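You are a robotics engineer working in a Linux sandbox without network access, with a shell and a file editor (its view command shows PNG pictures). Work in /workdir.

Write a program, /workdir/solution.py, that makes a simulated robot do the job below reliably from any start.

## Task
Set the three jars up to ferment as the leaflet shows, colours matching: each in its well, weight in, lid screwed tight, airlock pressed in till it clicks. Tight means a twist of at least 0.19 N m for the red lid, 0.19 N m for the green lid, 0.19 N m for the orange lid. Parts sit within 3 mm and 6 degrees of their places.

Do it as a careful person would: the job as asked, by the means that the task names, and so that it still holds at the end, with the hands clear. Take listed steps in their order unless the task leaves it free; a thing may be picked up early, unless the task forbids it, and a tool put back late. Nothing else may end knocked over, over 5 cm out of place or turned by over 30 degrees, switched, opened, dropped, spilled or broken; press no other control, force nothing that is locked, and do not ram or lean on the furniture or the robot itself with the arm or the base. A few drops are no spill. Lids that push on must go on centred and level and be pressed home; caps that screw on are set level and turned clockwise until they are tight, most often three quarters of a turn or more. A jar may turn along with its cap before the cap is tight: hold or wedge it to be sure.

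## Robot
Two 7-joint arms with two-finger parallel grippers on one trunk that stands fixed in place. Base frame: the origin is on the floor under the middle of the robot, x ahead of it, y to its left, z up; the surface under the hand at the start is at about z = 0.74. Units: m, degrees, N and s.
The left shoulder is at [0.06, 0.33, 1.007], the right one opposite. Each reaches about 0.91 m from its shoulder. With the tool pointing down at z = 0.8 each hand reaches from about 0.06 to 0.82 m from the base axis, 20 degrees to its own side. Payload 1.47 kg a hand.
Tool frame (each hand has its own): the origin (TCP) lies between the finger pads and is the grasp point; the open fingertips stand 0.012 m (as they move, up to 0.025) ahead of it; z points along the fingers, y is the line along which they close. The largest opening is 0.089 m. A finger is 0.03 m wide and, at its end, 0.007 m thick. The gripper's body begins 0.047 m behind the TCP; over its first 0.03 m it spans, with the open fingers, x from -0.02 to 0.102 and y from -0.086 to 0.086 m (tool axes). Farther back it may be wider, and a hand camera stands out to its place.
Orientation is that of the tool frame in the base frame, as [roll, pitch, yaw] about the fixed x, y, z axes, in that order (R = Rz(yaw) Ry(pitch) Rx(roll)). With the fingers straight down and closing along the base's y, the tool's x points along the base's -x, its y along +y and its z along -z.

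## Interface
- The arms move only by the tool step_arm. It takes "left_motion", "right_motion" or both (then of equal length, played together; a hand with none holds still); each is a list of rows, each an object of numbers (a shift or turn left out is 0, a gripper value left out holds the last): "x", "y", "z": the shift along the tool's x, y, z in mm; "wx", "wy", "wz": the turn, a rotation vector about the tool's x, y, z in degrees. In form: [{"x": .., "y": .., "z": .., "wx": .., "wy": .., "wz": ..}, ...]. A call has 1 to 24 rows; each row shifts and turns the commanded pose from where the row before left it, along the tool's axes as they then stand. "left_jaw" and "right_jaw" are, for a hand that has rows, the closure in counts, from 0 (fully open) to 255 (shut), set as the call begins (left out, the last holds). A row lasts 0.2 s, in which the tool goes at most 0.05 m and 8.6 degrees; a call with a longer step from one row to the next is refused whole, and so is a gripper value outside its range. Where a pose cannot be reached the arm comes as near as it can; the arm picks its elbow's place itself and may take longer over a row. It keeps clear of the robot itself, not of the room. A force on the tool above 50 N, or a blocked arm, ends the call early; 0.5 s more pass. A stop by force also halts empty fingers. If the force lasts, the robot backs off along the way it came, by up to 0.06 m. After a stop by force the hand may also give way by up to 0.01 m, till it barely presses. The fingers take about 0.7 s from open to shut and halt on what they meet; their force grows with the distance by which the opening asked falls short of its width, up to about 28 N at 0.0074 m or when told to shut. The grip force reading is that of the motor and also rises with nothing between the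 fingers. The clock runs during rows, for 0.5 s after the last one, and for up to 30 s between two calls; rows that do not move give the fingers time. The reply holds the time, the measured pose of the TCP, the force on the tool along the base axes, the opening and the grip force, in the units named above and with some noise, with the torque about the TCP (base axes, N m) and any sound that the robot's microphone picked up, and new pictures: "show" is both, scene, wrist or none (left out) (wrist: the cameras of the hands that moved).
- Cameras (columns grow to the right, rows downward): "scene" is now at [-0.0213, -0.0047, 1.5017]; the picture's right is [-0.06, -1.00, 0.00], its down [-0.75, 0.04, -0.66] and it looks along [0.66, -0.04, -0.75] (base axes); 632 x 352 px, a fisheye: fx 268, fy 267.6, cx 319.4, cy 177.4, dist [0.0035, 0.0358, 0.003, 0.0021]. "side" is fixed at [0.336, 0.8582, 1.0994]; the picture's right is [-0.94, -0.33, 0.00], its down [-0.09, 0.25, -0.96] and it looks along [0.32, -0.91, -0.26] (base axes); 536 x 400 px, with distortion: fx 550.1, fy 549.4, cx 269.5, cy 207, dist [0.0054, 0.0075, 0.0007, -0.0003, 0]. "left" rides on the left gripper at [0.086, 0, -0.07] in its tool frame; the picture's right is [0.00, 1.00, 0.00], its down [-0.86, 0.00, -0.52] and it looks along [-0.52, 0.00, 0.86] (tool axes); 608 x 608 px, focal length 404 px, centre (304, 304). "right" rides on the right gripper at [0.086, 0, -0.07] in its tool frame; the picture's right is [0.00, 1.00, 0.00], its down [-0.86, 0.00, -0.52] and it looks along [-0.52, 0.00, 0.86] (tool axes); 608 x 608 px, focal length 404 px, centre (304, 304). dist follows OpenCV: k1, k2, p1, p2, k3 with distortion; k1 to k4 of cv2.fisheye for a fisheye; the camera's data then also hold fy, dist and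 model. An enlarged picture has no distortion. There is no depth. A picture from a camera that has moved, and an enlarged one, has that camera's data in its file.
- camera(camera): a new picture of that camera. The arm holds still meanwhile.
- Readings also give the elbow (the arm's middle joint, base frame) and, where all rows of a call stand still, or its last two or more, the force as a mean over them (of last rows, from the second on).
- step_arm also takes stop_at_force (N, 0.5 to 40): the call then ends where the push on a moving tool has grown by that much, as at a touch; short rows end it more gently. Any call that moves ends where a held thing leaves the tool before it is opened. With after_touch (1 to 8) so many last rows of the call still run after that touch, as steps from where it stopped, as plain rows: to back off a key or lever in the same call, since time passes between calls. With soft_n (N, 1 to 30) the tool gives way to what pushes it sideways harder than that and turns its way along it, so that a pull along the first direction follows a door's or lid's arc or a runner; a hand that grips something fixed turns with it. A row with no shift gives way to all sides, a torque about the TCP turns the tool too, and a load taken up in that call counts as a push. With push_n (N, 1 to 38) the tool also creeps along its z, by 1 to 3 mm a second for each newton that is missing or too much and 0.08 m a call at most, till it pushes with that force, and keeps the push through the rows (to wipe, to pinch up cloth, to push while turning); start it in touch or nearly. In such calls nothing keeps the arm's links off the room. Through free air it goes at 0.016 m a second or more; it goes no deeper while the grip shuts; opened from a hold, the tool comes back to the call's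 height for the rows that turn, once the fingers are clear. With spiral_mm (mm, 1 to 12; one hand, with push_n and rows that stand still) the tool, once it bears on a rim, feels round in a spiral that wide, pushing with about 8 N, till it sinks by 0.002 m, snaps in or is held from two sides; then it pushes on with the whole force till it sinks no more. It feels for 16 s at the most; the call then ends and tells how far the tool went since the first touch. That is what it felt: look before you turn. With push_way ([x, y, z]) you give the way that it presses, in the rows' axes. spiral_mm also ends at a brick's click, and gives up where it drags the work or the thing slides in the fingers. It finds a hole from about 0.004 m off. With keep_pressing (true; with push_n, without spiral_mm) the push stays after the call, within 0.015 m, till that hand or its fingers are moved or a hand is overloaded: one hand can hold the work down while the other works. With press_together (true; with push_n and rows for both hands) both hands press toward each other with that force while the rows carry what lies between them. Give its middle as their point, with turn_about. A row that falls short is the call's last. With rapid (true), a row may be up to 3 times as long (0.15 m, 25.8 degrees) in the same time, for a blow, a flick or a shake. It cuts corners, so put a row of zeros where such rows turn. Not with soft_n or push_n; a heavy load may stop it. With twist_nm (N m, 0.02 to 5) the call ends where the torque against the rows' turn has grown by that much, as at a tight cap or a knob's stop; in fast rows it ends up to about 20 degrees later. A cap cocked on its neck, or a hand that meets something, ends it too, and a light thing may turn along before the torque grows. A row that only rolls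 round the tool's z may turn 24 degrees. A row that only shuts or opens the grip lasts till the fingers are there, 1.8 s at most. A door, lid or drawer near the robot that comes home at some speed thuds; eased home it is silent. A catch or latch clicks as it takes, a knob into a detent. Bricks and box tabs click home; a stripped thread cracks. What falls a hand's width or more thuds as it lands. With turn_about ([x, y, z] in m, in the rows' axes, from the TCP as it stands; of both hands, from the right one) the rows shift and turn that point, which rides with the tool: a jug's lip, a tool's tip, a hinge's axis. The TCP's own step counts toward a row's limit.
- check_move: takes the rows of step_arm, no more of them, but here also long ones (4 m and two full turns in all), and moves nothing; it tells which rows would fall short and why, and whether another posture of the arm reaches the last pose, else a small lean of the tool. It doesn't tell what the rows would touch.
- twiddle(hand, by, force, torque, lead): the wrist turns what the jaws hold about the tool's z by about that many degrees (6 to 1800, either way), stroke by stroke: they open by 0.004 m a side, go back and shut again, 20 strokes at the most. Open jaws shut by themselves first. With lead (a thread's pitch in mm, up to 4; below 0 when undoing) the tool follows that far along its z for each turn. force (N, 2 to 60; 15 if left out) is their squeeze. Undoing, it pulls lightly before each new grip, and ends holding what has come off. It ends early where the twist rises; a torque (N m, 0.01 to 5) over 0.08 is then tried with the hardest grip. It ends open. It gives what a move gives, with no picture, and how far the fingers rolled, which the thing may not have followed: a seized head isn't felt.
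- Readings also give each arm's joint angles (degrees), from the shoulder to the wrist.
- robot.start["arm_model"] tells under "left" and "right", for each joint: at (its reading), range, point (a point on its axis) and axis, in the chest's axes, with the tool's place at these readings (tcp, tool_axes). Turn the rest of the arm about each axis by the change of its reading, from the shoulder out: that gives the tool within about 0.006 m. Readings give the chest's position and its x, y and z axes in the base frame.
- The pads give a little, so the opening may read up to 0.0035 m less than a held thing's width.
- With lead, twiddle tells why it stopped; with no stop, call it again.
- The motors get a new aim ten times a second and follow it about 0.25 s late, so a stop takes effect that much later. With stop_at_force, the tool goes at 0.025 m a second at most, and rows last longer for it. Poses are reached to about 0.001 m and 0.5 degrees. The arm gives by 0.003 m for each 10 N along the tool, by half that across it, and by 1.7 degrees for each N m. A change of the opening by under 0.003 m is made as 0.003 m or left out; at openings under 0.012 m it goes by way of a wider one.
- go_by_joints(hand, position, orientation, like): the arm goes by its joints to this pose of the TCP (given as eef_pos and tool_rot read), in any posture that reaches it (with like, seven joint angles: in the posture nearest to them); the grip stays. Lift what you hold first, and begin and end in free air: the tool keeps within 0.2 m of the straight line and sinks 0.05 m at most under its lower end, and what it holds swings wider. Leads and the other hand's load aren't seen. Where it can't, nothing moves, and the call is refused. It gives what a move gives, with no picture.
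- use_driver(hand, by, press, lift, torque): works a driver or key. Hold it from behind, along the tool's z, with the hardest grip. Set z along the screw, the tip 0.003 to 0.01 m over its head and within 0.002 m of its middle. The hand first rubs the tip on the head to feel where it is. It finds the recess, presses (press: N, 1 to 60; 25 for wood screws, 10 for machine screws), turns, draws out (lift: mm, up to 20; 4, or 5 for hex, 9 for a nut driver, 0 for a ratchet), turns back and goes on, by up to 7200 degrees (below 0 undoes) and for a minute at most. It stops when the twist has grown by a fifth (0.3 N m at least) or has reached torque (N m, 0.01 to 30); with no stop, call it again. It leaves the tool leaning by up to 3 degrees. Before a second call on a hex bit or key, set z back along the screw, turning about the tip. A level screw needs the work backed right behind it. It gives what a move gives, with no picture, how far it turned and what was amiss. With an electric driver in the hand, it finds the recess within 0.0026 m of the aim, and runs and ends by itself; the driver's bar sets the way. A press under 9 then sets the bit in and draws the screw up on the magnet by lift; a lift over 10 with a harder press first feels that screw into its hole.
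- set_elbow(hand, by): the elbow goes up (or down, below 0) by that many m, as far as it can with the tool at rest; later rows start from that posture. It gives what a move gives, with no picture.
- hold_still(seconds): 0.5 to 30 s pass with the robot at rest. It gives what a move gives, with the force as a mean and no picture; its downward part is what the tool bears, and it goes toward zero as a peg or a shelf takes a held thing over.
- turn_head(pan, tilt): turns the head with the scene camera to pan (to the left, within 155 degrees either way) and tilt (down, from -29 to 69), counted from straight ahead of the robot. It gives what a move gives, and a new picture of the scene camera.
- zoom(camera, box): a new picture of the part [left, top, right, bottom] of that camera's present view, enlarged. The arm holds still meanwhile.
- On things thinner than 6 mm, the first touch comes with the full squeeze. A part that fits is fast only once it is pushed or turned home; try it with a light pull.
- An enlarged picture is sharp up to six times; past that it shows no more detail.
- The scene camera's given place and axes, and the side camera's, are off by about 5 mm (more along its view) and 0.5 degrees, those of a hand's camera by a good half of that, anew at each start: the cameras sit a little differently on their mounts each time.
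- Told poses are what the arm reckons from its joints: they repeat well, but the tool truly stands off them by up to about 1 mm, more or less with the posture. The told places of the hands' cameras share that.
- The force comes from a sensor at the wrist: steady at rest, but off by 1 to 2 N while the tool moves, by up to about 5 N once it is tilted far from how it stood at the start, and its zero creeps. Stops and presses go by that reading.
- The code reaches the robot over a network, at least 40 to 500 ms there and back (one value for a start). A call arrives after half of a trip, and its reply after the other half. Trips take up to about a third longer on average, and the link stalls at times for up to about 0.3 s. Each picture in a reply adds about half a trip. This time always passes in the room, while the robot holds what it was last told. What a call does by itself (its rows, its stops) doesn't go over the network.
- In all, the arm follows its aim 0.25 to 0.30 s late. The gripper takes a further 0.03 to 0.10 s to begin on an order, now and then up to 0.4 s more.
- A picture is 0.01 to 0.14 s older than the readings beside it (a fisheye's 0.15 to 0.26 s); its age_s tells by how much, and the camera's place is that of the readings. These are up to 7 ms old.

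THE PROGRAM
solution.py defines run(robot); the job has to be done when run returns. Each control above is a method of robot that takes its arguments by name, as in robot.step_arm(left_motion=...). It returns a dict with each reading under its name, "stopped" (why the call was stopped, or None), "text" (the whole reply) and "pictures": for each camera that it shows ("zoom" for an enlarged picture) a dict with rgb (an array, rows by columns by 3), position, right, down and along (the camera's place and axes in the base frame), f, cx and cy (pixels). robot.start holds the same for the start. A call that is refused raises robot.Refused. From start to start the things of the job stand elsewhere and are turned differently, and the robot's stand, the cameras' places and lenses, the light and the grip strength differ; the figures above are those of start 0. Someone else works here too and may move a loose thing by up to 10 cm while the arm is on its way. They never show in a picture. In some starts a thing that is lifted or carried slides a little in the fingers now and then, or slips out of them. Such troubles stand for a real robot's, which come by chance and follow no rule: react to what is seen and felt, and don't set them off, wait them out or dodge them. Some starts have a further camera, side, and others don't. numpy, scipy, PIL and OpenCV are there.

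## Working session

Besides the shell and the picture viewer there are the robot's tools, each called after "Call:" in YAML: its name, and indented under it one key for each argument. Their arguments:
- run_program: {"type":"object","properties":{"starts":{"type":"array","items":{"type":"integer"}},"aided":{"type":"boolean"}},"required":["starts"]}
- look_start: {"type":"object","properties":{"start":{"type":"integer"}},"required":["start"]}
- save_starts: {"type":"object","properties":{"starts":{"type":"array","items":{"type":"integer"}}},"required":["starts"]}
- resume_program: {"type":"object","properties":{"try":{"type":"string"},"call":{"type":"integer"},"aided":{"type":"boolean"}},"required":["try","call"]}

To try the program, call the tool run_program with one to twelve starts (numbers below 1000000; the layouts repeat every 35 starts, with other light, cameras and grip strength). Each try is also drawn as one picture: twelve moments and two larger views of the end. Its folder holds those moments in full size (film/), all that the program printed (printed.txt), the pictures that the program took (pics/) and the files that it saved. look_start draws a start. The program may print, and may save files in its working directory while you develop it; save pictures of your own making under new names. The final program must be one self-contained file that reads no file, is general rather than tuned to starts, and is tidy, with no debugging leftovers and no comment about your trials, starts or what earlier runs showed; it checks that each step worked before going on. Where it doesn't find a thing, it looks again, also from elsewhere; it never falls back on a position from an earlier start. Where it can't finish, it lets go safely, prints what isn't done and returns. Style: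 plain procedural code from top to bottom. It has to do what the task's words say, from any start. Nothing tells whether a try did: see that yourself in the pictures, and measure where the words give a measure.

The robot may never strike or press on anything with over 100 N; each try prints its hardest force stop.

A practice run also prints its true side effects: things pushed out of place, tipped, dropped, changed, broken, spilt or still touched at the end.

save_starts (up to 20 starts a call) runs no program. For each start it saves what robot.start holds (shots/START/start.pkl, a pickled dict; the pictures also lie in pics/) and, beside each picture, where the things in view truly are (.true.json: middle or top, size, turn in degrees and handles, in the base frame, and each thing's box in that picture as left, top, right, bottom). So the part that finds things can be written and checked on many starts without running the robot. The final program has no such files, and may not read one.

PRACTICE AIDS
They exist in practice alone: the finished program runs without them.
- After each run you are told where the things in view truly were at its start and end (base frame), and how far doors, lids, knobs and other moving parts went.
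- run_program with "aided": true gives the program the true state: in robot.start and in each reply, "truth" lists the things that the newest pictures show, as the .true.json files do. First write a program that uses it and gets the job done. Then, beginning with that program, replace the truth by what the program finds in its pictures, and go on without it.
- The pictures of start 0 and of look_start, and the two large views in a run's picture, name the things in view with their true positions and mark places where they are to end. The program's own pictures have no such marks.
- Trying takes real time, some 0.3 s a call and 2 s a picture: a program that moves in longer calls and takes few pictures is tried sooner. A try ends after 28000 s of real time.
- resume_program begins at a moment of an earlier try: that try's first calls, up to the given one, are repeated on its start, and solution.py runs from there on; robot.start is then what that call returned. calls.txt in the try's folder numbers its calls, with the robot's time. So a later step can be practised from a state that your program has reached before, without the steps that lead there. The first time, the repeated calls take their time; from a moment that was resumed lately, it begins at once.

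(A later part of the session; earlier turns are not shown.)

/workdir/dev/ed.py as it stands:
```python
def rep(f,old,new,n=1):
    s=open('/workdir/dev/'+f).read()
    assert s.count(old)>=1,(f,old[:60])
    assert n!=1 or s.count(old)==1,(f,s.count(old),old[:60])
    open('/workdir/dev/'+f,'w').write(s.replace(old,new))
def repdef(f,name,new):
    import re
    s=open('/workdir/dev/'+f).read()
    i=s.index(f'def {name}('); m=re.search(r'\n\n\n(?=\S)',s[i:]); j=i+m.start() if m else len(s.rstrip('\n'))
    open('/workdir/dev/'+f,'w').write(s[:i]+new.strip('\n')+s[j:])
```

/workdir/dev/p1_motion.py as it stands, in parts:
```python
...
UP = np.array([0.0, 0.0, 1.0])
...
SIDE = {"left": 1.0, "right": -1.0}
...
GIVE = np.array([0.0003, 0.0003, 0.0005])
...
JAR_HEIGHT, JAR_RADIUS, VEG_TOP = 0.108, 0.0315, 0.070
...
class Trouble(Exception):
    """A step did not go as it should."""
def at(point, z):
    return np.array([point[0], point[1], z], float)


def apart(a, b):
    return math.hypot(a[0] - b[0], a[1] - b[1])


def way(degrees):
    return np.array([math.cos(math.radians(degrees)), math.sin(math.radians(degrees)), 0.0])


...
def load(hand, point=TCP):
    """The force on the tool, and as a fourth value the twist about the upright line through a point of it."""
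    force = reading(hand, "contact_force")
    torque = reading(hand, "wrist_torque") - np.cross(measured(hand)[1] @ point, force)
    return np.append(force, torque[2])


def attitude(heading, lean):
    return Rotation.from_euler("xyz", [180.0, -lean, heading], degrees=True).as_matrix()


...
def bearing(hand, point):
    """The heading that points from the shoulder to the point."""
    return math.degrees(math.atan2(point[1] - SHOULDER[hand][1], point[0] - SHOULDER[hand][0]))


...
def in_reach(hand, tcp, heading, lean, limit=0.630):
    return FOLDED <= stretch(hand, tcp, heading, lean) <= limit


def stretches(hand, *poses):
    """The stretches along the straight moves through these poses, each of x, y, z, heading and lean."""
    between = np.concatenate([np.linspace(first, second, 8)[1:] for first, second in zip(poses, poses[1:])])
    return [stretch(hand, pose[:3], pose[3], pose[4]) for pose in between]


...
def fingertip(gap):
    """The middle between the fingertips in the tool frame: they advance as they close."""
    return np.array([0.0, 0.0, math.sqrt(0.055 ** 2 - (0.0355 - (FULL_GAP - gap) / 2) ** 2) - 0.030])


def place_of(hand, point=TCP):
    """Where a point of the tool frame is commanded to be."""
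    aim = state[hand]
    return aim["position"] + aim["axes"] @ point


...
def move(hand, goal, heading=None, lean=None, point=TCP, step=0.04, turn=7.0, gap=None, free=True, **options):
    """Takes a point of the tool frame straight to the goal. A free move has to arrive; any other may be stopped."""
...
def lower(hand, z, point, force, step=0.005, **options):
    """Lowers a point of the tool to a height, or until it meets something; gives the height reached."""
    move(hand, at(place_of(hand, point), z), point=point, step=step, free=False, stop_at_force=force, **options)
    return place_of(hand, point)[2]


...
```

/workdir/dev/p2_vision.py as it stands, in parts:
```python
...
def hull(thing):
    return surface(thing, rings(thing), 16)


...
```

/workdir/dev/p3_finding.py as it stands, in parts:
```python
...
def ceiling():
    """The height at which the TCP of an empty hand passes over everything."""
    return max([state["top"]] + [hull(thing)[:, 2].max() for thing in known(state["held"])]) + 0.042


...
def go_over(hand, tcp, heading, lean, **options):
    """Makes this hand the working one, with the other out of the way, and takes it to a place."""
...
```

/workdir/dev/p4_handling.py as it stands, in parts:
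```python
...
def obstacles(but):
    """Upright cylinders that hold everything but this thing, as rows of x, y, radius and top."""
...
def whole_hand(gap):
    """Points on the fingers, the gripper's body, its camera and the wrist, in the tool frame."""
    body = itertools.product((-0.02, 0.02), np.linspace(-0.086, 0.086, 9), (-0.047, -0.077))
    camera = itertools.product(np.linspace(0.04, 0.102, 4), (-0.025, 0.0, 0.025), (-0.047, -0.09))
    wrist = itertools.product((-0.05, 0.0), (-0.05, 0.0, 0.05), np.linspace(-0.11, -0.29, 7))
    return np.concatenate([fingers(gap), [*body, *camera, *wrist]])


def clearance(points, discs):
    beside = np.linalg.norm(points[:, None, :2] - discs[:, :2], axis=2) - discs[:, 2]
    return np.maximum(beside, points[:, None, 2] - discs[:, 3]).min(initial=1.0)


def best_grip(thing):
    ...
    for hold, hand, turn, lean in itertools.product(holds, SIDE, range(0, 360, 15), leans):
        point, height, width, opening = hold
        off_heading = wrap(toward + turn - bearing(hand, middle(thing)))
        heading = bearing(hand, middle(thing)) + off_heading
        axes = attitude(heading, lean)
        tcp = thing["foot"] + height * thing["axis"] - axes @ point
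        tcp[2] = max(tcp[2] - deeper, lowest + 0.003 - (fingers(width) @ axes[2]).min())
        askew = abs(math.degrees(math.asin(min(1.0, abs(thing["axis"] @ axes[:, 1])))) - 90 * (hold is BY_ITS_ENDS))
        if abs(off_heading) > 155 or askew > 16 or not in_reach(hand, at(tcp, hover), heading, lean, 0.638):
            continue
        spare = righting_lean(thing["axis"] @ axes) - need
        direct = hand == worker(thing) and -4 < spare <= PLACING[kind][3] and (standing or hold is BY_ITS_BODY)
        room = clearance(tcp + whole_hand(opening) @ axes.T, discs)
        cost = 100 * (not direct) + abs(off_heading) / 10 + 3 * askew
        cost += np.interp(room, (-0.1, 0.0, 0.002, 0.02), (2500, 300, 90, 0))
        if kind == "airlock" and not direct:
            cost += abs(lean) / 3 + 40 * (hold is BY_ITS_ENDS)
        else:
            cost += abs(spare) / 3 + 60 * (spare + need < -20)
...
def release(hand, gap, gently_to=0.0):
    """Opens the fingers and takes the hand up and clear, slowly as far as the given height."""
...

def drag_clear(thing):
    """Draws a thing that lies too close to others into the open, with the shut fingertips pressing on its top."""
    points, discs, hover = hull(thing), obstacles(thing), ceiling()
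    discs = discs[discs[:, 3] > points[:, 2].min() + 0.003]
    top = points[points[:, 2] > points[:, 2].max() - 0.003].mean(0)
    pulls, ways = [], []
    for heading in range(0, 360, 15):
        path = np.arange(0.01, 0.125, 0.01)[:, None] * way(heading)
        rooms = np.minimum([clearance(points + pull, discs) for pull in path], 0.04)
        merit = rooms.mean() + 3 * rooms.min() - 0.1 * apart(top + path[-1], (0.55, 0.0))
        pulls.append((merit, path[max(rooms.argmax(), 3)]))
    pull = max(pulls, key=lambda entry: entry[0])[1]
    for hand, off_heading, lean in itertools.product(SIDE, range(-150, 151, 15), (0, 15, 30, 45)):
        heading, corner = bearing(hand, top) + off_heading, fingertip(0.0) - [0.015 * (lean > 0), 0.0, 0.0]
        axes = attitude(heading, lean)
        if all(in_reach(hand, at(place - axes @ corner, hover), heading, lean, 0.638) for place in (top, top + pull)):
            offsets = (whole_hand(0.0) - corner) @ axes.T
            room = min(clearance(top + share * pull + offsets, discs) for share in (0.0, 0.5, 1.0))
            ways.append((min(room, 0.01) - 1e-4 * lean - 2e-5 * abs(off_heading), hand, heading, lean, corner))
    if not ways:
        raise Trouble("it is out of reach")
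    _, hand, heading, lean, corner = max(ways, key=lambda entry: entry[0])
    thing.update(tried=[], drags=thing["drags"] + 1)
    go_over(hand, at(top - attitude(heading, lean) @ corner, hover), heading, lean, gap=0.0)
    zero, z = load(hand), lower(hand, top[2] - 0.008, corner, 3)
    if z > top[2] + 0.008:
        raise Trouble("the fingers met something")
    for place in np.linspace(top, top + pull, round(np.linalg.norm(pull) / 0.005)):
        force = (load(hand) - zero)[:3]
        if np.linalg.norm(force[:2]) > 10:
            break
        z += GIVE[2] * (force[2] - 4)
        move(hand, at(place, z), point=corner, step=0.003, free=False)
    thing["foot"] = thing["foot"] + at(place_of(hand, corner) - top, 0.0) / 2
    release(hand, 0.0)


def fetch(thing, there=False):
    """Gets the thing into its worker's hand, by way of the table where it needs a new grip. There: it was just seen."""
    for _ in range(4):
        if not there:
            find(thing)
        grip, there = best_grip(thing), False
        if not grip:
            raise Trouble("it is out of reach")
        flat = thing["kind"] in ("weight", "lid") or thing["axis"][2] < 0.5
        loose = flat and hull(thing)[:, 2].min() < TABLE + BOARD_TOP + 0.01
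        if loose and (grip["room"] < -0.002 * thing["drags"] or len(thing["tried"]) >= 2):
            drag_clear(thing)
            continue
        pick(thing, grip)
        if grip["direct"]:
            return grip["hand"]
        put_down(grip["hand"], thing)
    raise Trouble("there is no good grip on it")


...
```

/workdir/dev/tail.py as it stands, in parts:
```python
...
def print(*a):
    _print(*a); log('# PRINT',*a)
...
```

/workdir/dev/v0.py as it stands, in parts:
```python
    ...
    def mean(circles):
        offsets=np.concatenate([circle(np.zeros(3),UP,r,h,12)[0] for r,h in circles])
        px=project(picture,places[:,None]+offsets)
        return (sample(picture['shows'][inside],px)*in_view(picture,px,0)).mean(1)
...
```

View /workdir/dev/m.png

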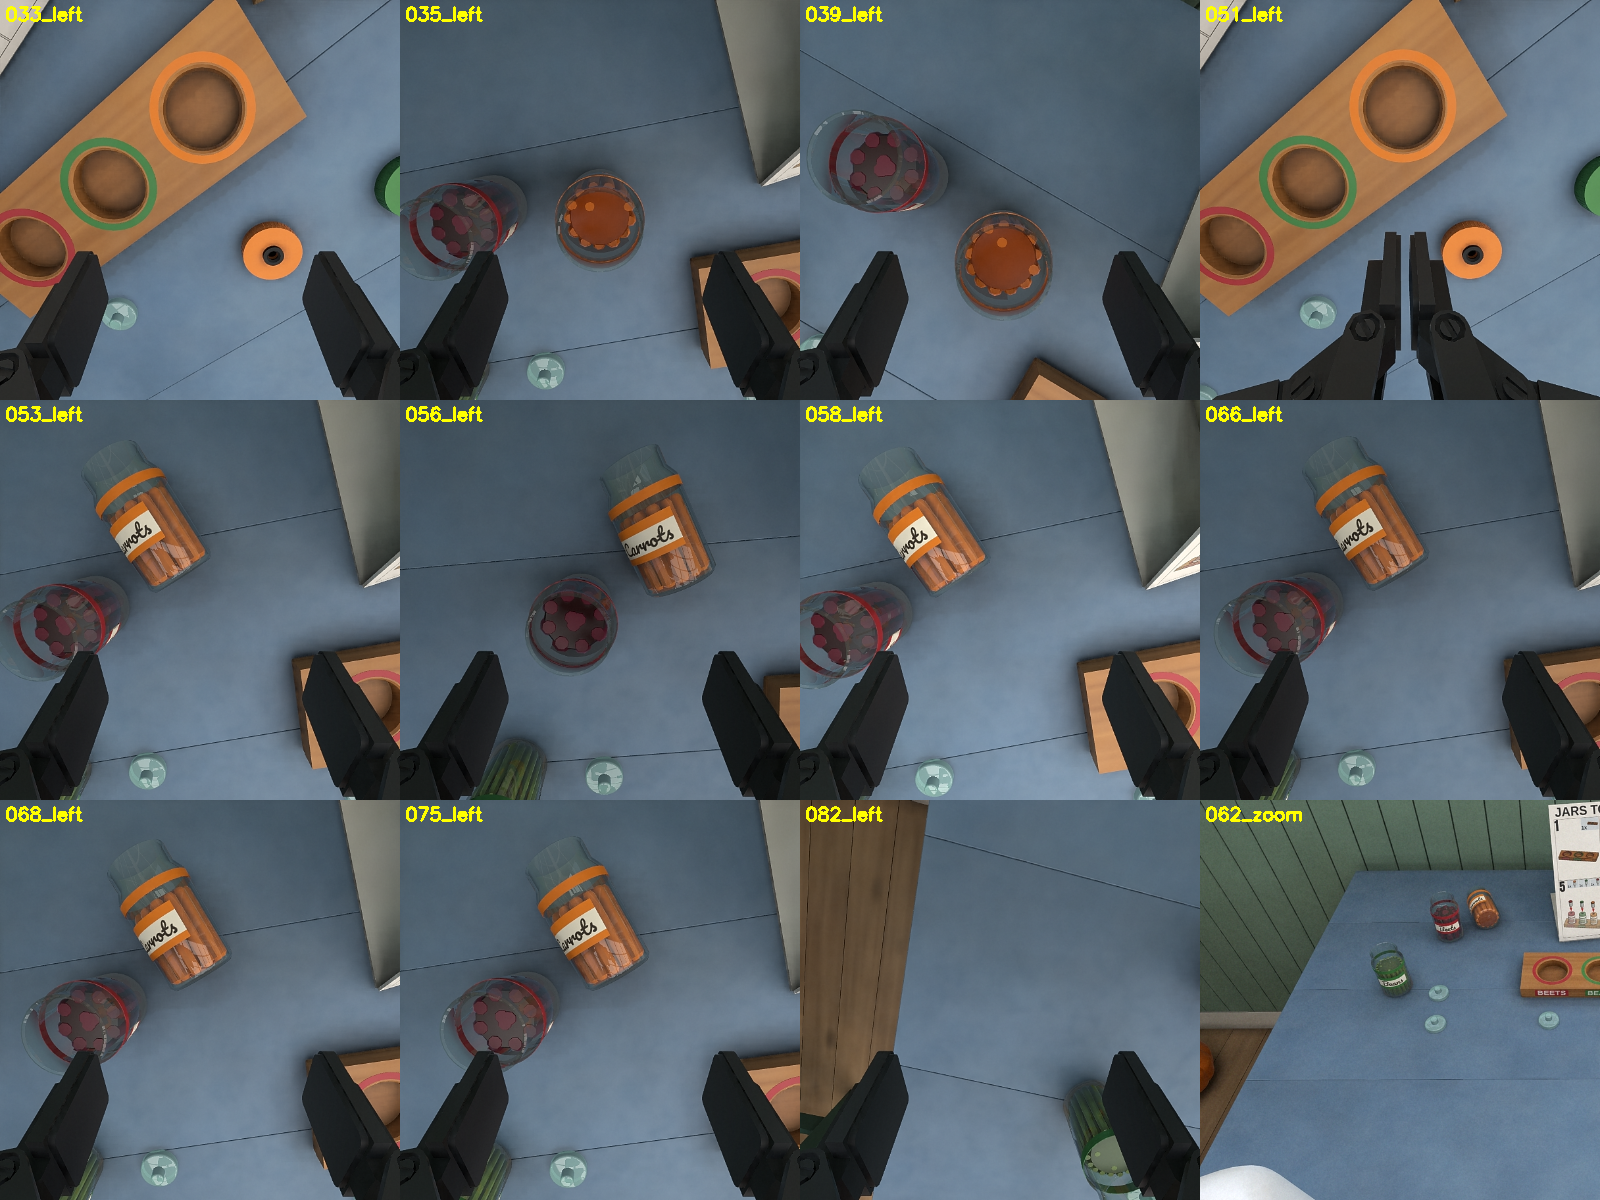

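View /workdir/dev/ends_064.png

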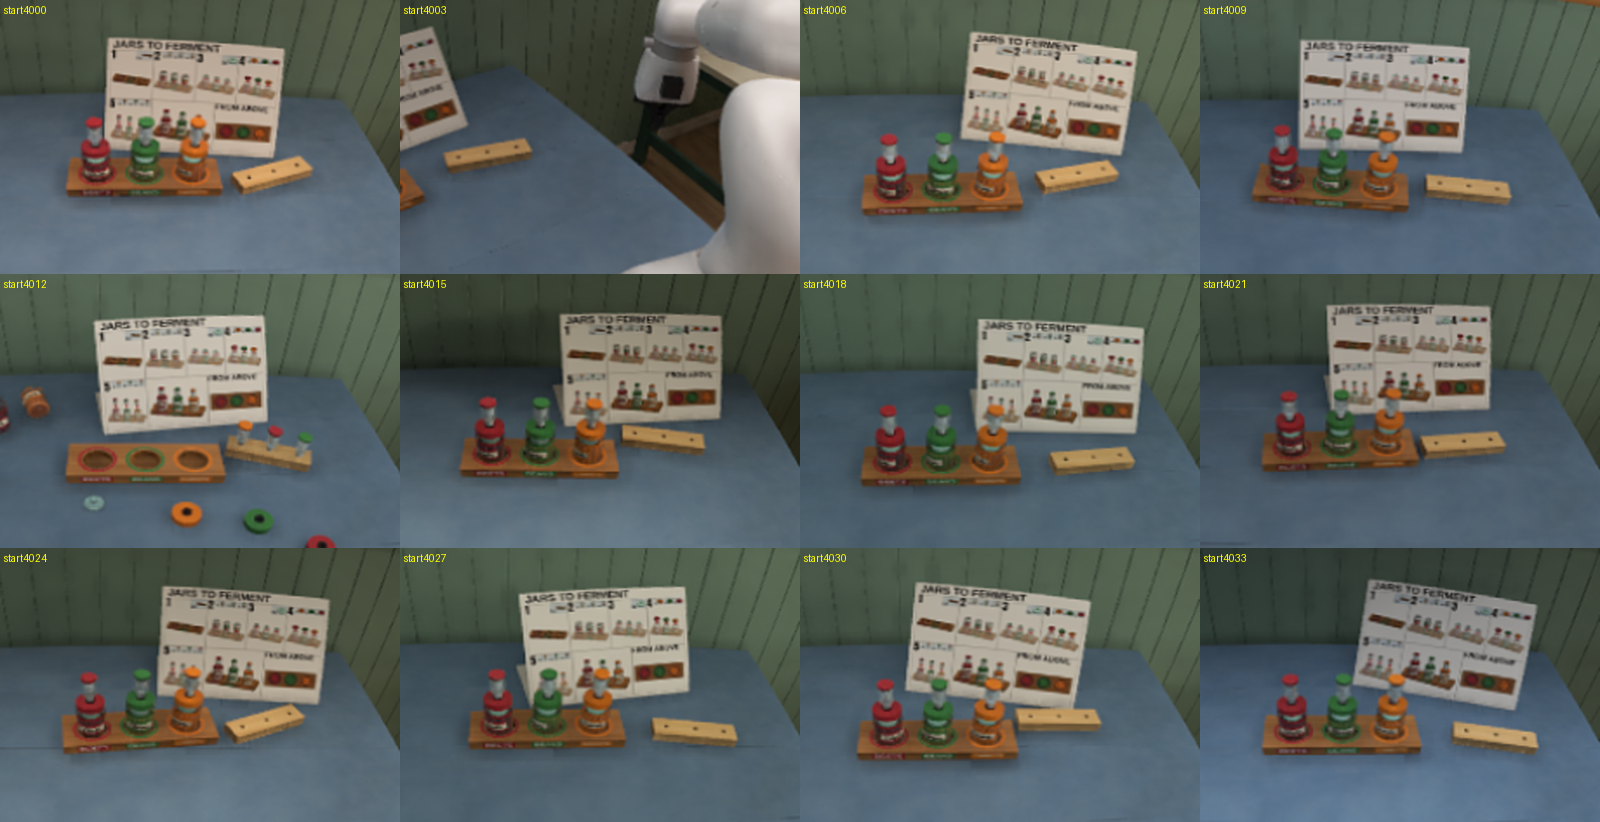

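```bash
cd /workdir && grep -l "jar: it slipped" runs/*/printed.txt | sed 's/runs\///; s/\/printed.txt//' | tr '\n' ' '; echo; echo ---; grep -l "out of reach" runs/*/printed.txt | sed 's/runs\///; s/\/printed.txt//' | tr '\n' ' '; echo; ls dev | tr '\n' ' '; echo; cat dev/build.sh; cat dev/mkres.py | head -70; cat dev/ed.py
```

```text
015_start0 026_start12 026_start35 026_start40 026_start43 026_start49 027_start12 027_start53 027_start89 031_start72 031_start76 031_start79 031_start80 031_start86 031_start87 034_start105 034_start110 035_start114 041_start178 041_start179 041_start186 042_start210 044_start218 044_start221 049_start61 049_start62 050_start33 051_start2102 063_start3008 064_start4012 064_start4027 
---
008_start0 008_start11 008_start3 009_start0 009_start3 009_start6 009_start9 010_start0 010_start13 010_start6 011_start16 014_start2 021_start47 024_start47 025_start47 026_start12 027_start50 029_start48 031_start74 031_start86 034_start113 034_start79 034_start87 064_start4012 
adopt.py bak042 bak045 bak051 base.py build.sh cal.pkl cand.pkl col2.py colors.py data.py dims.py drops.py e1.py e10.py e11.py e12.py e13.py e14.py e15.py e16.py e17.py e18.py e19.py e2.py e20.py e21.py e3.py e4.py e5.py e6.py e7.py e8.py e9.py ed.py ends_046.png ends_050.png ends_051.png ends_064.png feel.py feel2.py film29.png final.py final_051.py final_before_tidy.py h.sh hand29.png insp.pkl insp_new.py kin.py lay.py logger.py m.png mkres.py mont.py off.py off2.py old_p2.py old_p4.py old_p5.py p1_motion.py p2_vision.py p3_finding.py p4_handling.py p5_steps.py pic.py prof.py reg.py res.py s29.png short.py slides.py slips.py stats.py t.py t1.py t10.py t11.py t12.py t13.py t14.py t15.py t16.py t17.py t18.py t19.py t2.py t20.py t21.py t22.py t23.py t24.py t25.py t26.py t27.py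 t28.py t29.py t3.py t30.py t31.py t32.py t33.py t34.py t35.py t36.py t37.py t38.py t39.py t4.py t40.py t41.py t42.py t43.py t44.py t45.py t46.py t47.py t48.py t49.py t5.py t50.py t51.py t52.py t53.pkl t53.py t54.py t55.py t56.py t57.py t58.py t59.py t6.py t60.py t61.py t62.py t63.py t64.py t65.py t7.py t8.py t9.py tail.py tidy1.py v0.py v1.py wdrift.py what.py woff.py wrel.py wrel2.py 
#!/bin/bash
cd /workdir/dev
cat p1_motion.py p2_vision.py p3_finding.py p4_handling.py p5_steps.py > final.py
if [ "$1" = final ]; then cp final.py ../solution.py; else cat final.py logger.py tail.py $@ > ../solution.py; fi
python3 -m py_compile ../solution.py && wc -l ../solution.py
# mkres.py RUN PICCALL [stop-after kind] -> res.py : restores the program's knowledge at that picture
import sys,pickle,base64
run,n=sys.argv[1],int(sys.argv[2])
P=pickle.load(open(f'/workdir/runs/{run}/pics.pkl','rb')); p=[q for q in P if q['n']<=n][-1]
S=dict(things=p['things'],wells=p['wells'],mount={q['hand']:q['mount'] for q in P if q['n']<=n},table={q['hand']:q['table'] for q in P})
S['mount']={q['hand']:q['mount'] for q in P}
S['fixtures']=p.get('fixtures') or [(t['foot'][0],t['foot'][1],0.045,0.768) for t in P[9]['things'].values() if t['kind']=='airlock']
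if 'top' in p: S['top']=p['top']
open('res.py','w').write(f'''
import base64
def restore(robot,hand):
    adopt(robot,hand); state.update(pickle.loads(base64.b64decode("{base64.b64encode(pickle.dumps(S)).decode()}")))
def go_on(*names):
    for kind,colours,is_done,work,_ in STEPS:
        for c in colours:
            t=state['things'][kind,c]
            if not t['placed'] and (not names or f'{{c}} {{kind}}' in names): complete(t,is_done,work)
''')
def rep(f,old,new,n=1):
    s=open('/workdir/dev/'+f).read()
    assert s.count(old)>=1,(f,old[:60])
    assert n!=1 or s.count(old)==1,(f,s.count(old),old[:60])
    open('/workdir/dev/'+f,'w').write(s.replace(old,new))
def repdef(f,name,new):
    import re
    s=open('/workdir/dev/'+f).read()
    i=s.index(f'def {name}('); m=re.search(r'\n\n\n(?=\S)',s[i:]); j=i+m.start() if m else len(s.rstrip('\n'))
    open('/workdir/dev/'+f,'w').write(s[:i]+new.strip('\n')+s[j:])
```

```bash
cd /workdir/dev && cat adopt.py | head -120; wc -l p*.py
```

```text
def adopt(robot,hand):
    state.update(robot=robot, reading=robot.start, hand=hand, held=None, clicks=0, top=RIM + 0.008, table={}, fixtures=[],things={},wells={})
    state["head shift"], state["mount"] = np.zeros(3), {h: np.zeros(6) for h in SIDE}
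    for h in SIDE:
        p,a=measured(h); r=reading(h,'tool_rot')
        state[h]=dict(position=p,axes=attitude(r[2],-r[1]),heading=r[2],lean=-r[1])
  245 p1_motion.py
  326 p2_vision.py
  277 p3_finding.py
  392 p4_handling.py
  295 p5_steps.py
   22 pic.py
   36 prof.py
 1593 total
```

```bash
cd /workdir/dev && cat drops.py; echo ------; cat logger.py; echo ------; cat tail.py; for r in 026_start12 027_start50 029_start48 031_start74 031_start86 034_start113 034_start79 034_start87; do echo "== $r"; grep -E "slipped|out of reach" ../runs/$r/printed.txt | cut -c1-140 | uniq -c | head -4; done
```

```text
# ---- development only: lets parts fall, to test the recovery
PLAN={}
def plan(robot,tumble=('weight','lid'),mid=('airlock','airlock'),jar=0.5):
    global RNG
    RNG=np.random.default_rng(int(abs(np.sum(robot.start['left_joint angles'])*1000+robot.start['pictures']['left']['rgb'].sum()))%2**31)
    for k in tumble: PLAN[k,COLOURS[RNG.integers(3)]]='tumble'
    for k in mid+(('jar',) if RNG.random()<jar else ()): PLAN[k,COLOURS[RNG.integers(3)]]='mid'
    log('# PLAN',PLAN)
_travel=travel
def travel(hand,goal,heading,lean,height,point=TCP,**o):
    t=state['held']; how=t and PLAN.pop((t['kind'],t['colour']),None)
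    if not how: return _travel(hand,goal,heading,lean,height,point,**o)
    a=state[hand]; p=place_of(hand,point)
    if how=='mid':
        d=goal-p; L=np.linalg.norm(d); s=RNG.uniform(0.1,0.9)*max(0.0,1-0.05/L)
        move(hand,p+s*d,a['heading']+s*(heading-a['heading']),a['lean']+s*(lean-a['lean']),point,**o)
        move(hand,p+s*d+min(0.05,L)*d/L,point=point,gap=min(FULL_GAP,t['grip']['width']+0.02),free=False,**o)
    else:
        move(hand,p+0.02*UP,point=point)
        try: move(hand,p+0.02*UP,a['heading'],-35 if RNG.random()<0.3 else 60,point)
        except Trouble: pass
        call('step_arm',**{f'{hand}_motion':[{'wy':float(RNG.choice([-8,8]))}]*2+[{'z':0.0}],f'{hand}_jaw':int(255*(1-(t['grip']['width']+0.025)/FULL_GAP))})
        follow_reading(hand,1.0); state[hand]['lean']=-float(reading(hand,'tool_rot')[1])
    log('# FORCED DROP',how,t['colour'],t['kind'])
    raise Trouble('it slipped out of the fingers')
_run0=_run
def _run(robot):
    plan(robot); _run0(robot)
------


# ---- development only
import pickle, os
np.set_printoptions(precision=4,suppress=True,linewidth=200)
LOGF=open('log.txt','w'); PICS=[]
def log(*a): LOGF.write(' '.join(map(str,a))+'\n'); LOGF.flush()
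class Proxy:
    def __init__(s,r): s.r=r; s.start=r.start; s.Refused=r.Refused; s.n=0; s.truth=r.start.get('truth')
    def __getattr__(s,name):
        def f(**kw):
            s.n+=1
            try: r=getattr(s.r,name)(**kw)
            except Exception as e: log(s.n,name,'REFUSED',e); raise
            if r.get('truth'): s.truth=r['truth']
            h=kw.get('hand') or ('left' if 'left_motion' in kw else 'right' if 'right_motion' in kw else None)
            ex=[l[:260].replace("the commanded pose now lies on the row's line, as far along as the tool got",'') for l in r['text'].split('\n') if not l.startswith(('left_','right_','chest','head','t:','stops so far')) and 'joints allow' not in l and 'times; it has' not in l]
            j=lambda v:' '.join(map(str,v))
            if h and h+'_eef_pos' in r: log(s.n,r['t'],h[0],j(r[h+'_eef_pos']),'|',j(r[h+'_tool_rot']),'F',j(r[h+'_contact_force']),'T',j(r[h+'_wrist_torque']),'g',r[h+'_finger_gap'],'q',j(int(x) for x in r[h+'_joint angles']),*ex)
            elif name!='camera': log(s.n,name,*ex)
            return r
        return f
def true(name,near=None):
    c=[t for t in state['robot'].truth if t['name']==name]
    if near is not None: c.sort(key=lambda t:apart(t['centre'],near))
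    return c[0]
def logtruth(*names):
    for t in state['robot'].truth:
        if any(n in t['name'] for n in names): log('   TRUE',t['name'],t['centre'],t['yaw'],t['tilt'],t['foot_top_z'])
------


JN={'red':'beet jar','green':'bean jar','orange':'carrot jar'}
import copy, time
def tstr(thing):
    T=state['robot'].truth
    if not T: return ''
    k=thing['kind']; name={'jar':JN[thing['colour']],'mouth':JN[thing['colour']],'weight':'glass weight'}.get(k) or f"{thing['colour']} {k}"
    c=sorted([t for t in T if t['name']==name],key=lambda t:apart(t['centre'],thing['foot']))
    if not c: return 'TRUE unseen'
    H={'jar':0.108,'mouth':0.108,'weight':0.022,'lid':0.020,'airlock':0.083}[k]
    return f"err {np.round((thing['foot']+thing['axis']*H/2-c[0]['centre'])*1000,1)} true tilt {c[0]['tilt']} z {c[0]['foot_top_z'][0]}"
def dstr(t):
    return f"{t['colour']} {t['kind']} {np.round(t['foot'],4)} tilt {math.degrees(math.acos(min(1,t['axis'][2]))):.1f} sc {t.get('score',0):.2f} sup {t.get('support',0):.2f} "+(tstr(t) if t['kind']!='well' else '')
def hook(name,after=None,before=None):
    f=globals()[name]
    def g(*a,**k):
        if before: before(*a,**k)
        r=f(*a,**k)
        if after: after(r,*a,**k)
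        return r
    globals()[name]=g
def keep(r,hand):
    PICS.append(dict(n=state['robot'].n,fixtures=list(state['fixtures']),top=state['top'],hand=hand,mount=state['mount'][hand].copy(),table=state['table'][hand],truth=state['robot'].truth,things=copy.deepcopy(state['things']),wells=copy.deepcopy(state['wells']),reading={k:v for k,v in state['reading'].items() if k.startswith(hand)}))
    log('  PIC',state['robot'].n,hand)
hook('photograph',keep)
hook('survey',lambda r:[log('# survey',dstr(t),'LOST'*t['lost']) for t in [*state['wells'].values(),*state['things'].values()]])
hook('calibrate',lambda r,h:(log('# mount',h,np.round(state['mount'][h]*1000,1),'shift',state['head shift'],[w['foot'] for w in state['wells'].values()]),logtruth('board') if state['robot'].truth else 0))
hook('find_stand',lambda r:[log('# stand',dstr(state['things']['airlock',c])) for c in COLOURS])
hook('locate',lambda r,h,t:log('# locate',h,r,dstr(t)))
hook('study',lambda r,p,t:log('# study',dstr(r),r['axis']))
hook('pick',lambda r,t,g:log('# picked',dstr(t)),lambda t,g:log('# grip',t['colour'],t['kind'],g['hand'],'off %.0f lean %.0f cost %.0f'%(g['heading']-bearing(g['hand'],g['tcp']),g['lean'],g['cost']),'direct' if g['direct'] else 'RELAY'))
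_fit=fit; SUP=[]
def fit(*a,**k):
    r=_fit(*a,**k); SUP.append(r['support']); return r
hook('inspect',lambda r,h,t:log('# inspect',np.round(r[0]*1000,1),'lean %.1f best %.2f'%(r[1],max(SUP)),tstr(as_held(h,t))),lambda h,t:SUP.clear())
hook('drag_clear',lambda r,t:log('# dragged',dstr(t)))
hook('put_down',lambda r,h,t:log('# put down',dstr(t)))
hook('recover',None,lambda:log('# RECOVER'))
hook('tighten',lambda r,*a:log('# tighten',r,np.round((np.array(TW[2::2])-TW[0])[:,3],2).tolist(),'F',np.round((TW[-1]-TW[0])[:3],1)),lambda *a:TW.clear())
TW=[]
hook('load',lambda r,*a:TW.append(r))
hook('press',lambda r,h,z,m,d:log('# press',m,'clicks',state['clicks'],np.round((TW[-1]-z)[:3],1),len(TW),'z %.4f'%place_of(h)[2]),lambda *a:TW.clear())
hook('refind',lambda r,p,t,*a:log('  refind',dstr(r)) if t['kind']!='well' else 0)
def _look(f):
    def g(t):
        r=f(t); log('# LOOK',f.__name__,r,dstr(t) if r or t.get('there') else t['colour']); return r
    return g
STEPS=tuple((k,c,_look(a),b,e) for k,c,a,b,e in STEPS)
_print=print
def print(*a):
    _print(*a); log('# PRINT',*a)
_run=run
def run(robot):
    t0=time.time()
    try: _run(Proxy(robot))
    except Exception as e:
        import traceback; _print('CRASH',repr(e)[:300],[(f.name,f.lineno) for f in traceback.extract_tb(e.__traceback__)][-6:])
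    finally:
        pickle.dump(PICS,open('pics.pkl','wb')); _print('calls',state['robot'].n,'t',state['reading']['t'],'real %.0f cpu %.0f'%(time.time()-t0,time.process_time()))
== 026_start12
      1 The red jar: it slipped out of the fingers.
      7 The red jar: it is out of reach.
== 027_start50
      1 The orange weight: it slipped out of the fingers.
      3 The orange weight: the right arm did not get through: out of reach.
      1 The orange weight: it slipped out of the fingers.
      2 The green lid: it slipped out of the fingers.
== 029_start48
      1 The orange airlock: the right arm did not get through: out of reach.
== 031_start74
      2 The red weight: it slipped out of the fingers.
      1 The orange lid: it slipped out of the fingers.
      2 The orange lid: the right arm did not get through: out of reach.
      1 The red airlock: it slipped out of the fingers.
== 031_start86
      1 The green jar: it slipped out of the fingers.
      1 The green weight: it slipped out of the fingers.
      1 The orange lid: it slipped out of the fingers.
      1 The green airlock: it slipped out of the fingers.
== 034_start113
      1 The orange weight: it slipped out of the fingers.
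      8 The orange weight: the left arm did not get through: out of reach.
      1 Stopping: the left arm did not get through: out of reach.
      1 The left hand could not be parked: the left arm did not get through: out of reach.
== 034_start79
      1 The green weight: it slipped out of the fingers.
      1 The red lid: it slipped out of the fingers.
      2 The red lid: the right arm did not get through: out of reach.
      1 It could not be put on a free spot: the right arm did not get through: out of reach.
== 034_start87
      1 Stopping: the left arm did not get through: out of reach.
      1 The left hand could not be parked: the left arm did not get through: out of reach.
```

```bash
cd /workdir/runs && for r in $(grep -l "jar: it slipped" */printed.txt | sed 's/\/printed.txt//'); do [ -f $r/log.txt ] || continue; python3 - $r <<'E'
import sys,re
r=sys.argv[1]; L=open(r+'/log.txt').read().split('\n')
for i,l in enumerate(L):
    if 'jar: it slipped' in l:
        forced=any('FORCED' in x for x in L[max(0,i-4):i])
        pk=[x for x in L[:i] if x.startswith('# picked')][-1:]; g=[x for x in L[:i] if x.startswith('# grip')][-1:]
        last=[x for x in L[:i] if re.match(r'\d+ [\d.]+ [lr] ',x)][-1]
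        nxt=[x for x in L[i:] if x.startswith('# locate')][:1]
        f=lambda s:re.findall(r'\[.*?\]',s)[0] if s else ''
        print(r,'FORCED' if forced else 'nat','picked',f(pk[0]) if pk else '', g[0].split('jar')[-1][:24] if g else '','| hand',' '.join(last.split()[3:6]),'->',(re.sub(r'sc .*','',nxt[0][9:]) if nxt else ''))
E
done
```

```text
015_start0 nat picked [0.832  0.2612 0.74  ]  left off 5 lean 20 cost | hand 0.8325 0.2617 0.8693 -> left True red jar [0.8425 0.2539 0.74  ] tilt 0.0 
026_start12 nat picked [0.8758 0.2704 0.74  ]  left off 4 lean 30 cost | hand 0.8051 0.19 0.8705 -> left True red jar [0.881  0.2285 0.78  ] tilt 96.3 
026_start35 FORCED picked [0.8316 0.2614 0.74  ]  left off 5 lean 20 cost | hand 0.7694 0.156 0.8686 -> left True red jar [0.8194 0.2231 0.74  ] tilt 0.0 
026_start40 FORCED picked [0.7143 0.3255 0.74  ]  left off 0 lean 15 cost | hand 0.6996 0.1419 0.8682 -> left False green jar [0.6996 0.1415 0.74  ] tilt 0.0 
026_start43 FORCED picked [0.8169 0.1669 0.74  ]  left off -3 lean 20 cos | hand 0.7454 0.1009 0.8682 -> left True red jar [0.8016 0.1539 0.74  ] tilt 0.0 
026_start49 FORCED picked [0.8179 0.4013 0.74  ]  left off -5 lean 15 cos | hand 0.7182 0.2909 0.871 -> left True green jar [0.7838 0.3398 0.74  ] tilt 0.0 
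027_start12 nat picked [0.876  0.2703 0.74  ]  left off 4 lean 30 cost | hand 0.819 0.2097 0.8698 -> left True red jar [0.8665 0.2212 0.7691] tilt 89.4 
027_start53 FORCED picked [0.651 0.205 0.74 ]  left off 42 lean 24 cos | hand 0.6835 -0.0336 0.8694 -> left True orange jar [ 0.5586 -0.053   0.74  ] tilt 0.0 
027_start89 FORCED picked [0.6309 0.3942 0.74  ]  left off -7 lean 15 cos | hand 0.6616 0.2303 0.8691 -> left True green jar [0.65   0.2881 0.7413] tilt 0.0 
031_start72 FORCED picked [0.7944 0.282  0.74  ]  left off 4 lean 15 cost | hand 0.7588 0.1773 0.8682 -> left True red jar [0.7938 0.2489 0.74  ] tilt 0.0 
031_start76 FORCED picked [0.5966 0.217  0.74  ]  left off -3 lean 32 cos | hand 0.6764 0.0054 0.8669 -> left True orange jar [0.6158 0.0601 0.7715] tilt 90.0 
031_start79 FORCED picked [0.8053 0.3087 0.74  ]  left off 2 lean 15 cost | hand 0.7678 0.188 0.8688 -> left True red jar [0.8   0.262 0.74 ] tilt 0.0 
031_start80 FORCED picked [0.707  0.1721 0.74  ]  left off 29 lean 31 cos | hand 0.7166 -0.0494 0.8657 -> left True orange jar [0.6179 0.1293 0.74  ] tilt 0.0 
031_start86 FORCED picked [0.8283 0.3367 0.74  ]  left off -15 lean 20 co | hand 0.7769 0.2639 0.8678 -> left True green jar [0.8036 0.3108 0.74  ] tilt 0.0 
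031_start87 FORCED picked [0.7097 0.287  0.74  ]  left off 4 lean 15 cost | hand 0.7186 0.1344 0.8689 -> left True red jar [0.6562 0.1855 0.773 ] tilt 91.0 
034_start105 FORCED picked [0.8314 0.2615 0.74  ]  left off 5 lean 20 cost | hand 0.753 0.1288 0.8685 -> left True red jar [0.8029 0.1754 0.74  ] tilt 0.0 
034_start110 FORCED picked [0.676  0.1853 0.74  ]  left off -2 lean 22 cos | hand 0.684 -0.0377 0.8721 -> left True orange jar [ 0.6662 -0.0271  0.7674] tilt 0.0 
035_start114 nat picked [0.8038 0.3085 0.74  ]  left off 2 lean 15 cost | hand 0.779 0.2258 0.8734 -> left True red jar [0.7622 0.2279 0.74  ] tilt 0.0 
041_start178 nat picked [0.8398 0.2477 0.74  ]  left off 6 lean 20 cost | hand 0.7888 0.1894 0.8738 -> left True red jar [0.8304 0.1875 0.74  ] tilt 0.0 
041_start179 nat picked [0.662  0.2974 0.74  ]  left off 3 lean 15 cost | hand 0.6624 0.298 0.8686 -> left True green jar [0.6623 0.3028 0.74  ] tilt 0.0 
041_start179 nat picked [0.6625 0.3027 0.74  ]  left off 3 lean 15 cost | hand 0.6648 0.3007 0.8744 -> left True green jar [0.631 0.321 0.74 ] tilt 0.0 
041_start186 nat picked [0.8671 0.2898 0.74  ]  left off 3 lean 30 cost | hand 0.8686 0.2908 0.8815 -> left True red jar [0.8924 0.2929 0.74  ] tilt 0.0 
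042_start210 nat picked [0.8323 0.2634 0.74  ]  left off 5 lean 20 cost | hand 0.7801 0.1826 0.8822 -> left True red jar [0.8113 0.184  0.74  ] tilt 0.0 
044_start218 nat picked [0.8302 0.3095 0.74  ]  left off 2 lean 20 cost | hand 0.8302 0.3095 0.8722 -> left True green jar [0.8295 0.3168 0.74  ] tilt 0.0 
044_start221 nat picked [0.7454 0.3868 0.74  ]  left off -5 lean 15 cos | hand 0.7442 0.2886 0.8729 -> left True green jar [0.7465 0.3248 0.74  ] tilt 0.0 
049_start61 nat picked [0.6041 0.3931 0.74  ]  left off -7 lean 15 cos | hand 0.6031 0.3938 0.8666 -> left True green jar [0.6026 0.3921 0.74  ] tilt 0.0 
049_start62 nat picked [0.8736 0.1581 0.74  ]  left off -3 lean 35 cos | hand 0.8738 0.1586 0.8753 -> left True red jar [0.8736 0.1589 0.74  ] tilt 0.0 
063_start3008 nat picked [0.7958 0.3994 0.74  ]  left off -20 lean 15 co | hand 0.7964 0.4006 0.8685 -> left True green jar [0.7945 0.4028 0.74  ] tilt 0.0 
```

```bash
cd /workdir/dev && cmp <(cat p1_motion.py p2_vision.py p3_finding.py p4_handling.py p5_steps.py) final_051.py && python3 - <<'E'
from ed import *
repdef('p4_handling.py','drag_clear','''
def drag_clear(thing):
    """Draws a thing that lies far off or close to others into the open, with the shut fingertips pressing on it."""
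    points, discs, hover = hull(thing), obstacles(thing), ceiling()
    discs = discs[discs[:, 3] > points[:, 2].min() + 0.003]
    top, rolling, push = points[points[:, 2] > points[:, 2].max() - 0.003].mean(0), np.zeros(3), 4.0
    if thing["kind"] == "jar":
        # It is pressed at its near end. Crosswise it rolls half as far as the fingers go, so they travel over it.
        top = thing["foot"] + (0.014 if thing["axis"][0] > 0 else 0.073) * thing["axis"] + JAR_RADIUS * UP
        rolling, push = np.cross(thing["axis"], UP), 9.0
    pulls, ways = [], []
    for heading in range(0, 360, 15):
        path = np.arange(0.01, 0.125, 0.01)[:, None] * way(heading)
        path = path[abs(path @ rolling) < 0.045]
        rooms = np.minimum([clearance(points + pull, discs) for pull in path], 0.04)
        gains = rooms - np.interp([apart(top + pull, (0.55, 0.0)) for pull in path], (0, 0.2, 0.6), (0, 0.02, 0.4))
        pulls.append((gains.mean() + 3 * rooms.min(), path[max(gains.argmax(), 3)]))
    pull = max(pulls, key=lambda entry: entry[0])[1]
    top = top - (pull @ rolling) * rolling / 4
    for hand, off_heading, lean in itertools.product(SIDE, range(-150, 151, 15), (0, 15, 30, 45, 55)):
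        heading, corner = bearing(hand, top) + off_heading, fingertip(0.0) - [0.015 * (lean > 0), 0.0, 0.0]
        axes = attitude(heading, lean)
        if all(in_reach_down(hand, place - axes @ corner, hover, heading, lean) for place in (top, top + pull)):
            offsets = (whole_hand(0.0) - corner) @ axes.T
            room = min(clearance(top + share * pull + offsets, discs) for share in (0.0, 0.5, 1.0))
            ways.append((min(room, 0.01) - 1e-4 * lean - 2e-5 * abs(off_heading), hand, heading, lean, corner))
    if not ways:
        raise Trouble("it is out of reach")
    _, hand, heading, lean, corner = max(ways, key=lambda entry: entry[0])
    thing.update(tried=[], drags=thing["drags"] + 1)
    go_over(hand, at(top - attitude(heading, lean) @ corner, hover), heading, lean, gap=0.0)
    zero, z = load(hand), lower(hand, top[2] - 0.008, corner, 3)
    if z > top[2] + 0.008:
        raise Trouble("the fingers met something")
    for place in [top, *np.linspace(top, top + pull, round(np.linalg.norm(pull) / 0.005))]:
        force = (load(hand) - zero)[:3]
        if np.linalg.norm(force[:2]) > push + 6 or z < top[2] - 0.015:
            break
        z += GIVE[2] * (force[2] - push)
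        move(hand, at(place, z), point=corner, step=0.003, free=False)
    thing["foot"] = thing["foot"] + at(place_of(hand, corner) - top, 0.0) / 2
    release(hand, 0.0)
''')
rep('p4_handling.py','''        if not grip:
            raise Trouble("it is out of reach")
        flat =''','''        flat =''')
rep('p4_handling.py','''        if loose and (grip["room"] < -0.002 * thing["drags"] or len(thing["tried"]) >= 2):
            drag_clear(thing)
            continue
''','''        if loose and (not grip or grip["room"] < -0.002 * thing["drags"] or len(thing["tried"]) >= 2):
            drag_clear(thing)
            continue
        if not grip:
            raise Trouble("it is out of reach")
''')
rep('p4_handling.py','not in_reach(hand, at(tcp, hover), heading, lean, 0.638):\n            continue\n        spare','not in_reach_down(hand, tcp, hover, heading, lean):\n            continue\n        spare')
rep('p1_motion.py','''def stretches(''','''def in_reach_down(hand, tcp, hover, heading, lean):
    """Whether the hand can come straight down to a place from this height."""
    return all(in_reach(hand, place, heading, lean, 0.638) for place in (at(tcp, hover), tcp))


def stretches(''')
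E
cat > e22.py <<'E'

STEPS=STEPS[:1]
E
./build.sh e22.py
```

```text
1637 ../solution.py
```

Call:
resume_program:
  try: "064_start4012"
  call: 38
  aided: true

```text
start 4012: the program ran to its end; ended at 1194 s after 716 calls; force stops 0; side effects: none; picture: runs/065_start4012/film.png
truly, at the start (base frame, m): jar board middle [0.702, -0.063, 0.754], turned -91.0 degrees; beet jar middle [0.85, 0.29, 0.794], turned -80.0 degrees; glass weight middle [0.658, 0.282, 0.751], turned -73.0 degrees; bean jar middle [0.679, 0.375, 0.794], turned -75.0 degrees; glass weight middle [0.575, 0.274, 0.751], turned -56.0 degrees; carrot jar middle [0.836, 0.187, 0.794], turned -109.0 degrees; glass weight middle [0.583, 0.047, 0.751], turned -128.0 degrees; red lid middle [0.444, -0.402, 0.75], turned -70.0 degrees; red airlock middle [0.736, -0.354, 0.793], turned -107.0 degrees; green lid middle [0.523, -0.285, 0.75], turned -67.0 degrees; green airlock middle [0.716, -0.421, 0.793], turned -107.0 degrees; orange lid middle [0.546, -0.139, 0.75], turned -124.0 degrees; orange airlock middle [0.757, -0.287, 0.793], turned -107.0 degrees
truly, at the end (base frame, m): jar board middle [0.702, -0.063, 0.754], turned -91.0 degrees; beet jar middle [0.85, 0.29, 0.794], turned -80.0 degrees; glass weight middle [0.658, 0.282, 0.751], turned -73.0 degrees; bean jar middle [0.679, 0.375, 0.794], turned -75.0 degrees; glass weight middle [0.575, 0.274, 0.751], turned -56.0 degrees; carrot jar middle [0.911, 0.167, 0.771], turned -80.0 degrees; glass weight middle [0.583, 0.047, 0.751], turned -128.0 degrees; red lid middle [0.444, -0.402, 0.75], turned -70.0 degrees; red airlock middle [0.736, -0.354, 0.793], turned -107.0 degrees; green lid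 middle [0.523, -0.285, 0.75], turned -67.0 degrees; green airlock middle [0.716, -0.421, 0.793], turned -107.0 degrees; orange lid middle [0.546, -0.139, 0.75], turned -124.0 degrees; orange airlock middle [0.757, -0.287, 0.793], turned -107.0 degrees
The orange jar: it is nowhere to be seen.
The orange jar: the fingers did not close on it.
The orange jar: it is nowhere to be seen.
The orange jar: there is no good grip on it.
The orange jar: it is no longer there.
The orange jar: it is nowhere to be seen.
The orange jar: the fingers did not close on it.
The orange jar: it is nowhere to be seen.
The orange jar: it is no longer there.
The orange jar: it is no longer there.
The orange jar: it is no longer there.
The orange jar: it is no longer there.
The orange jar: the fingers did not close on it.
The orange jar: it is nowhere to be seen.
Stopping: the orange jar could not be placed.
Not done: the orange jar is not in its well; the green jar is not in its well; the red jar is not in its well.
calls 716 t 1193.5 real 1091 cpu 156
```

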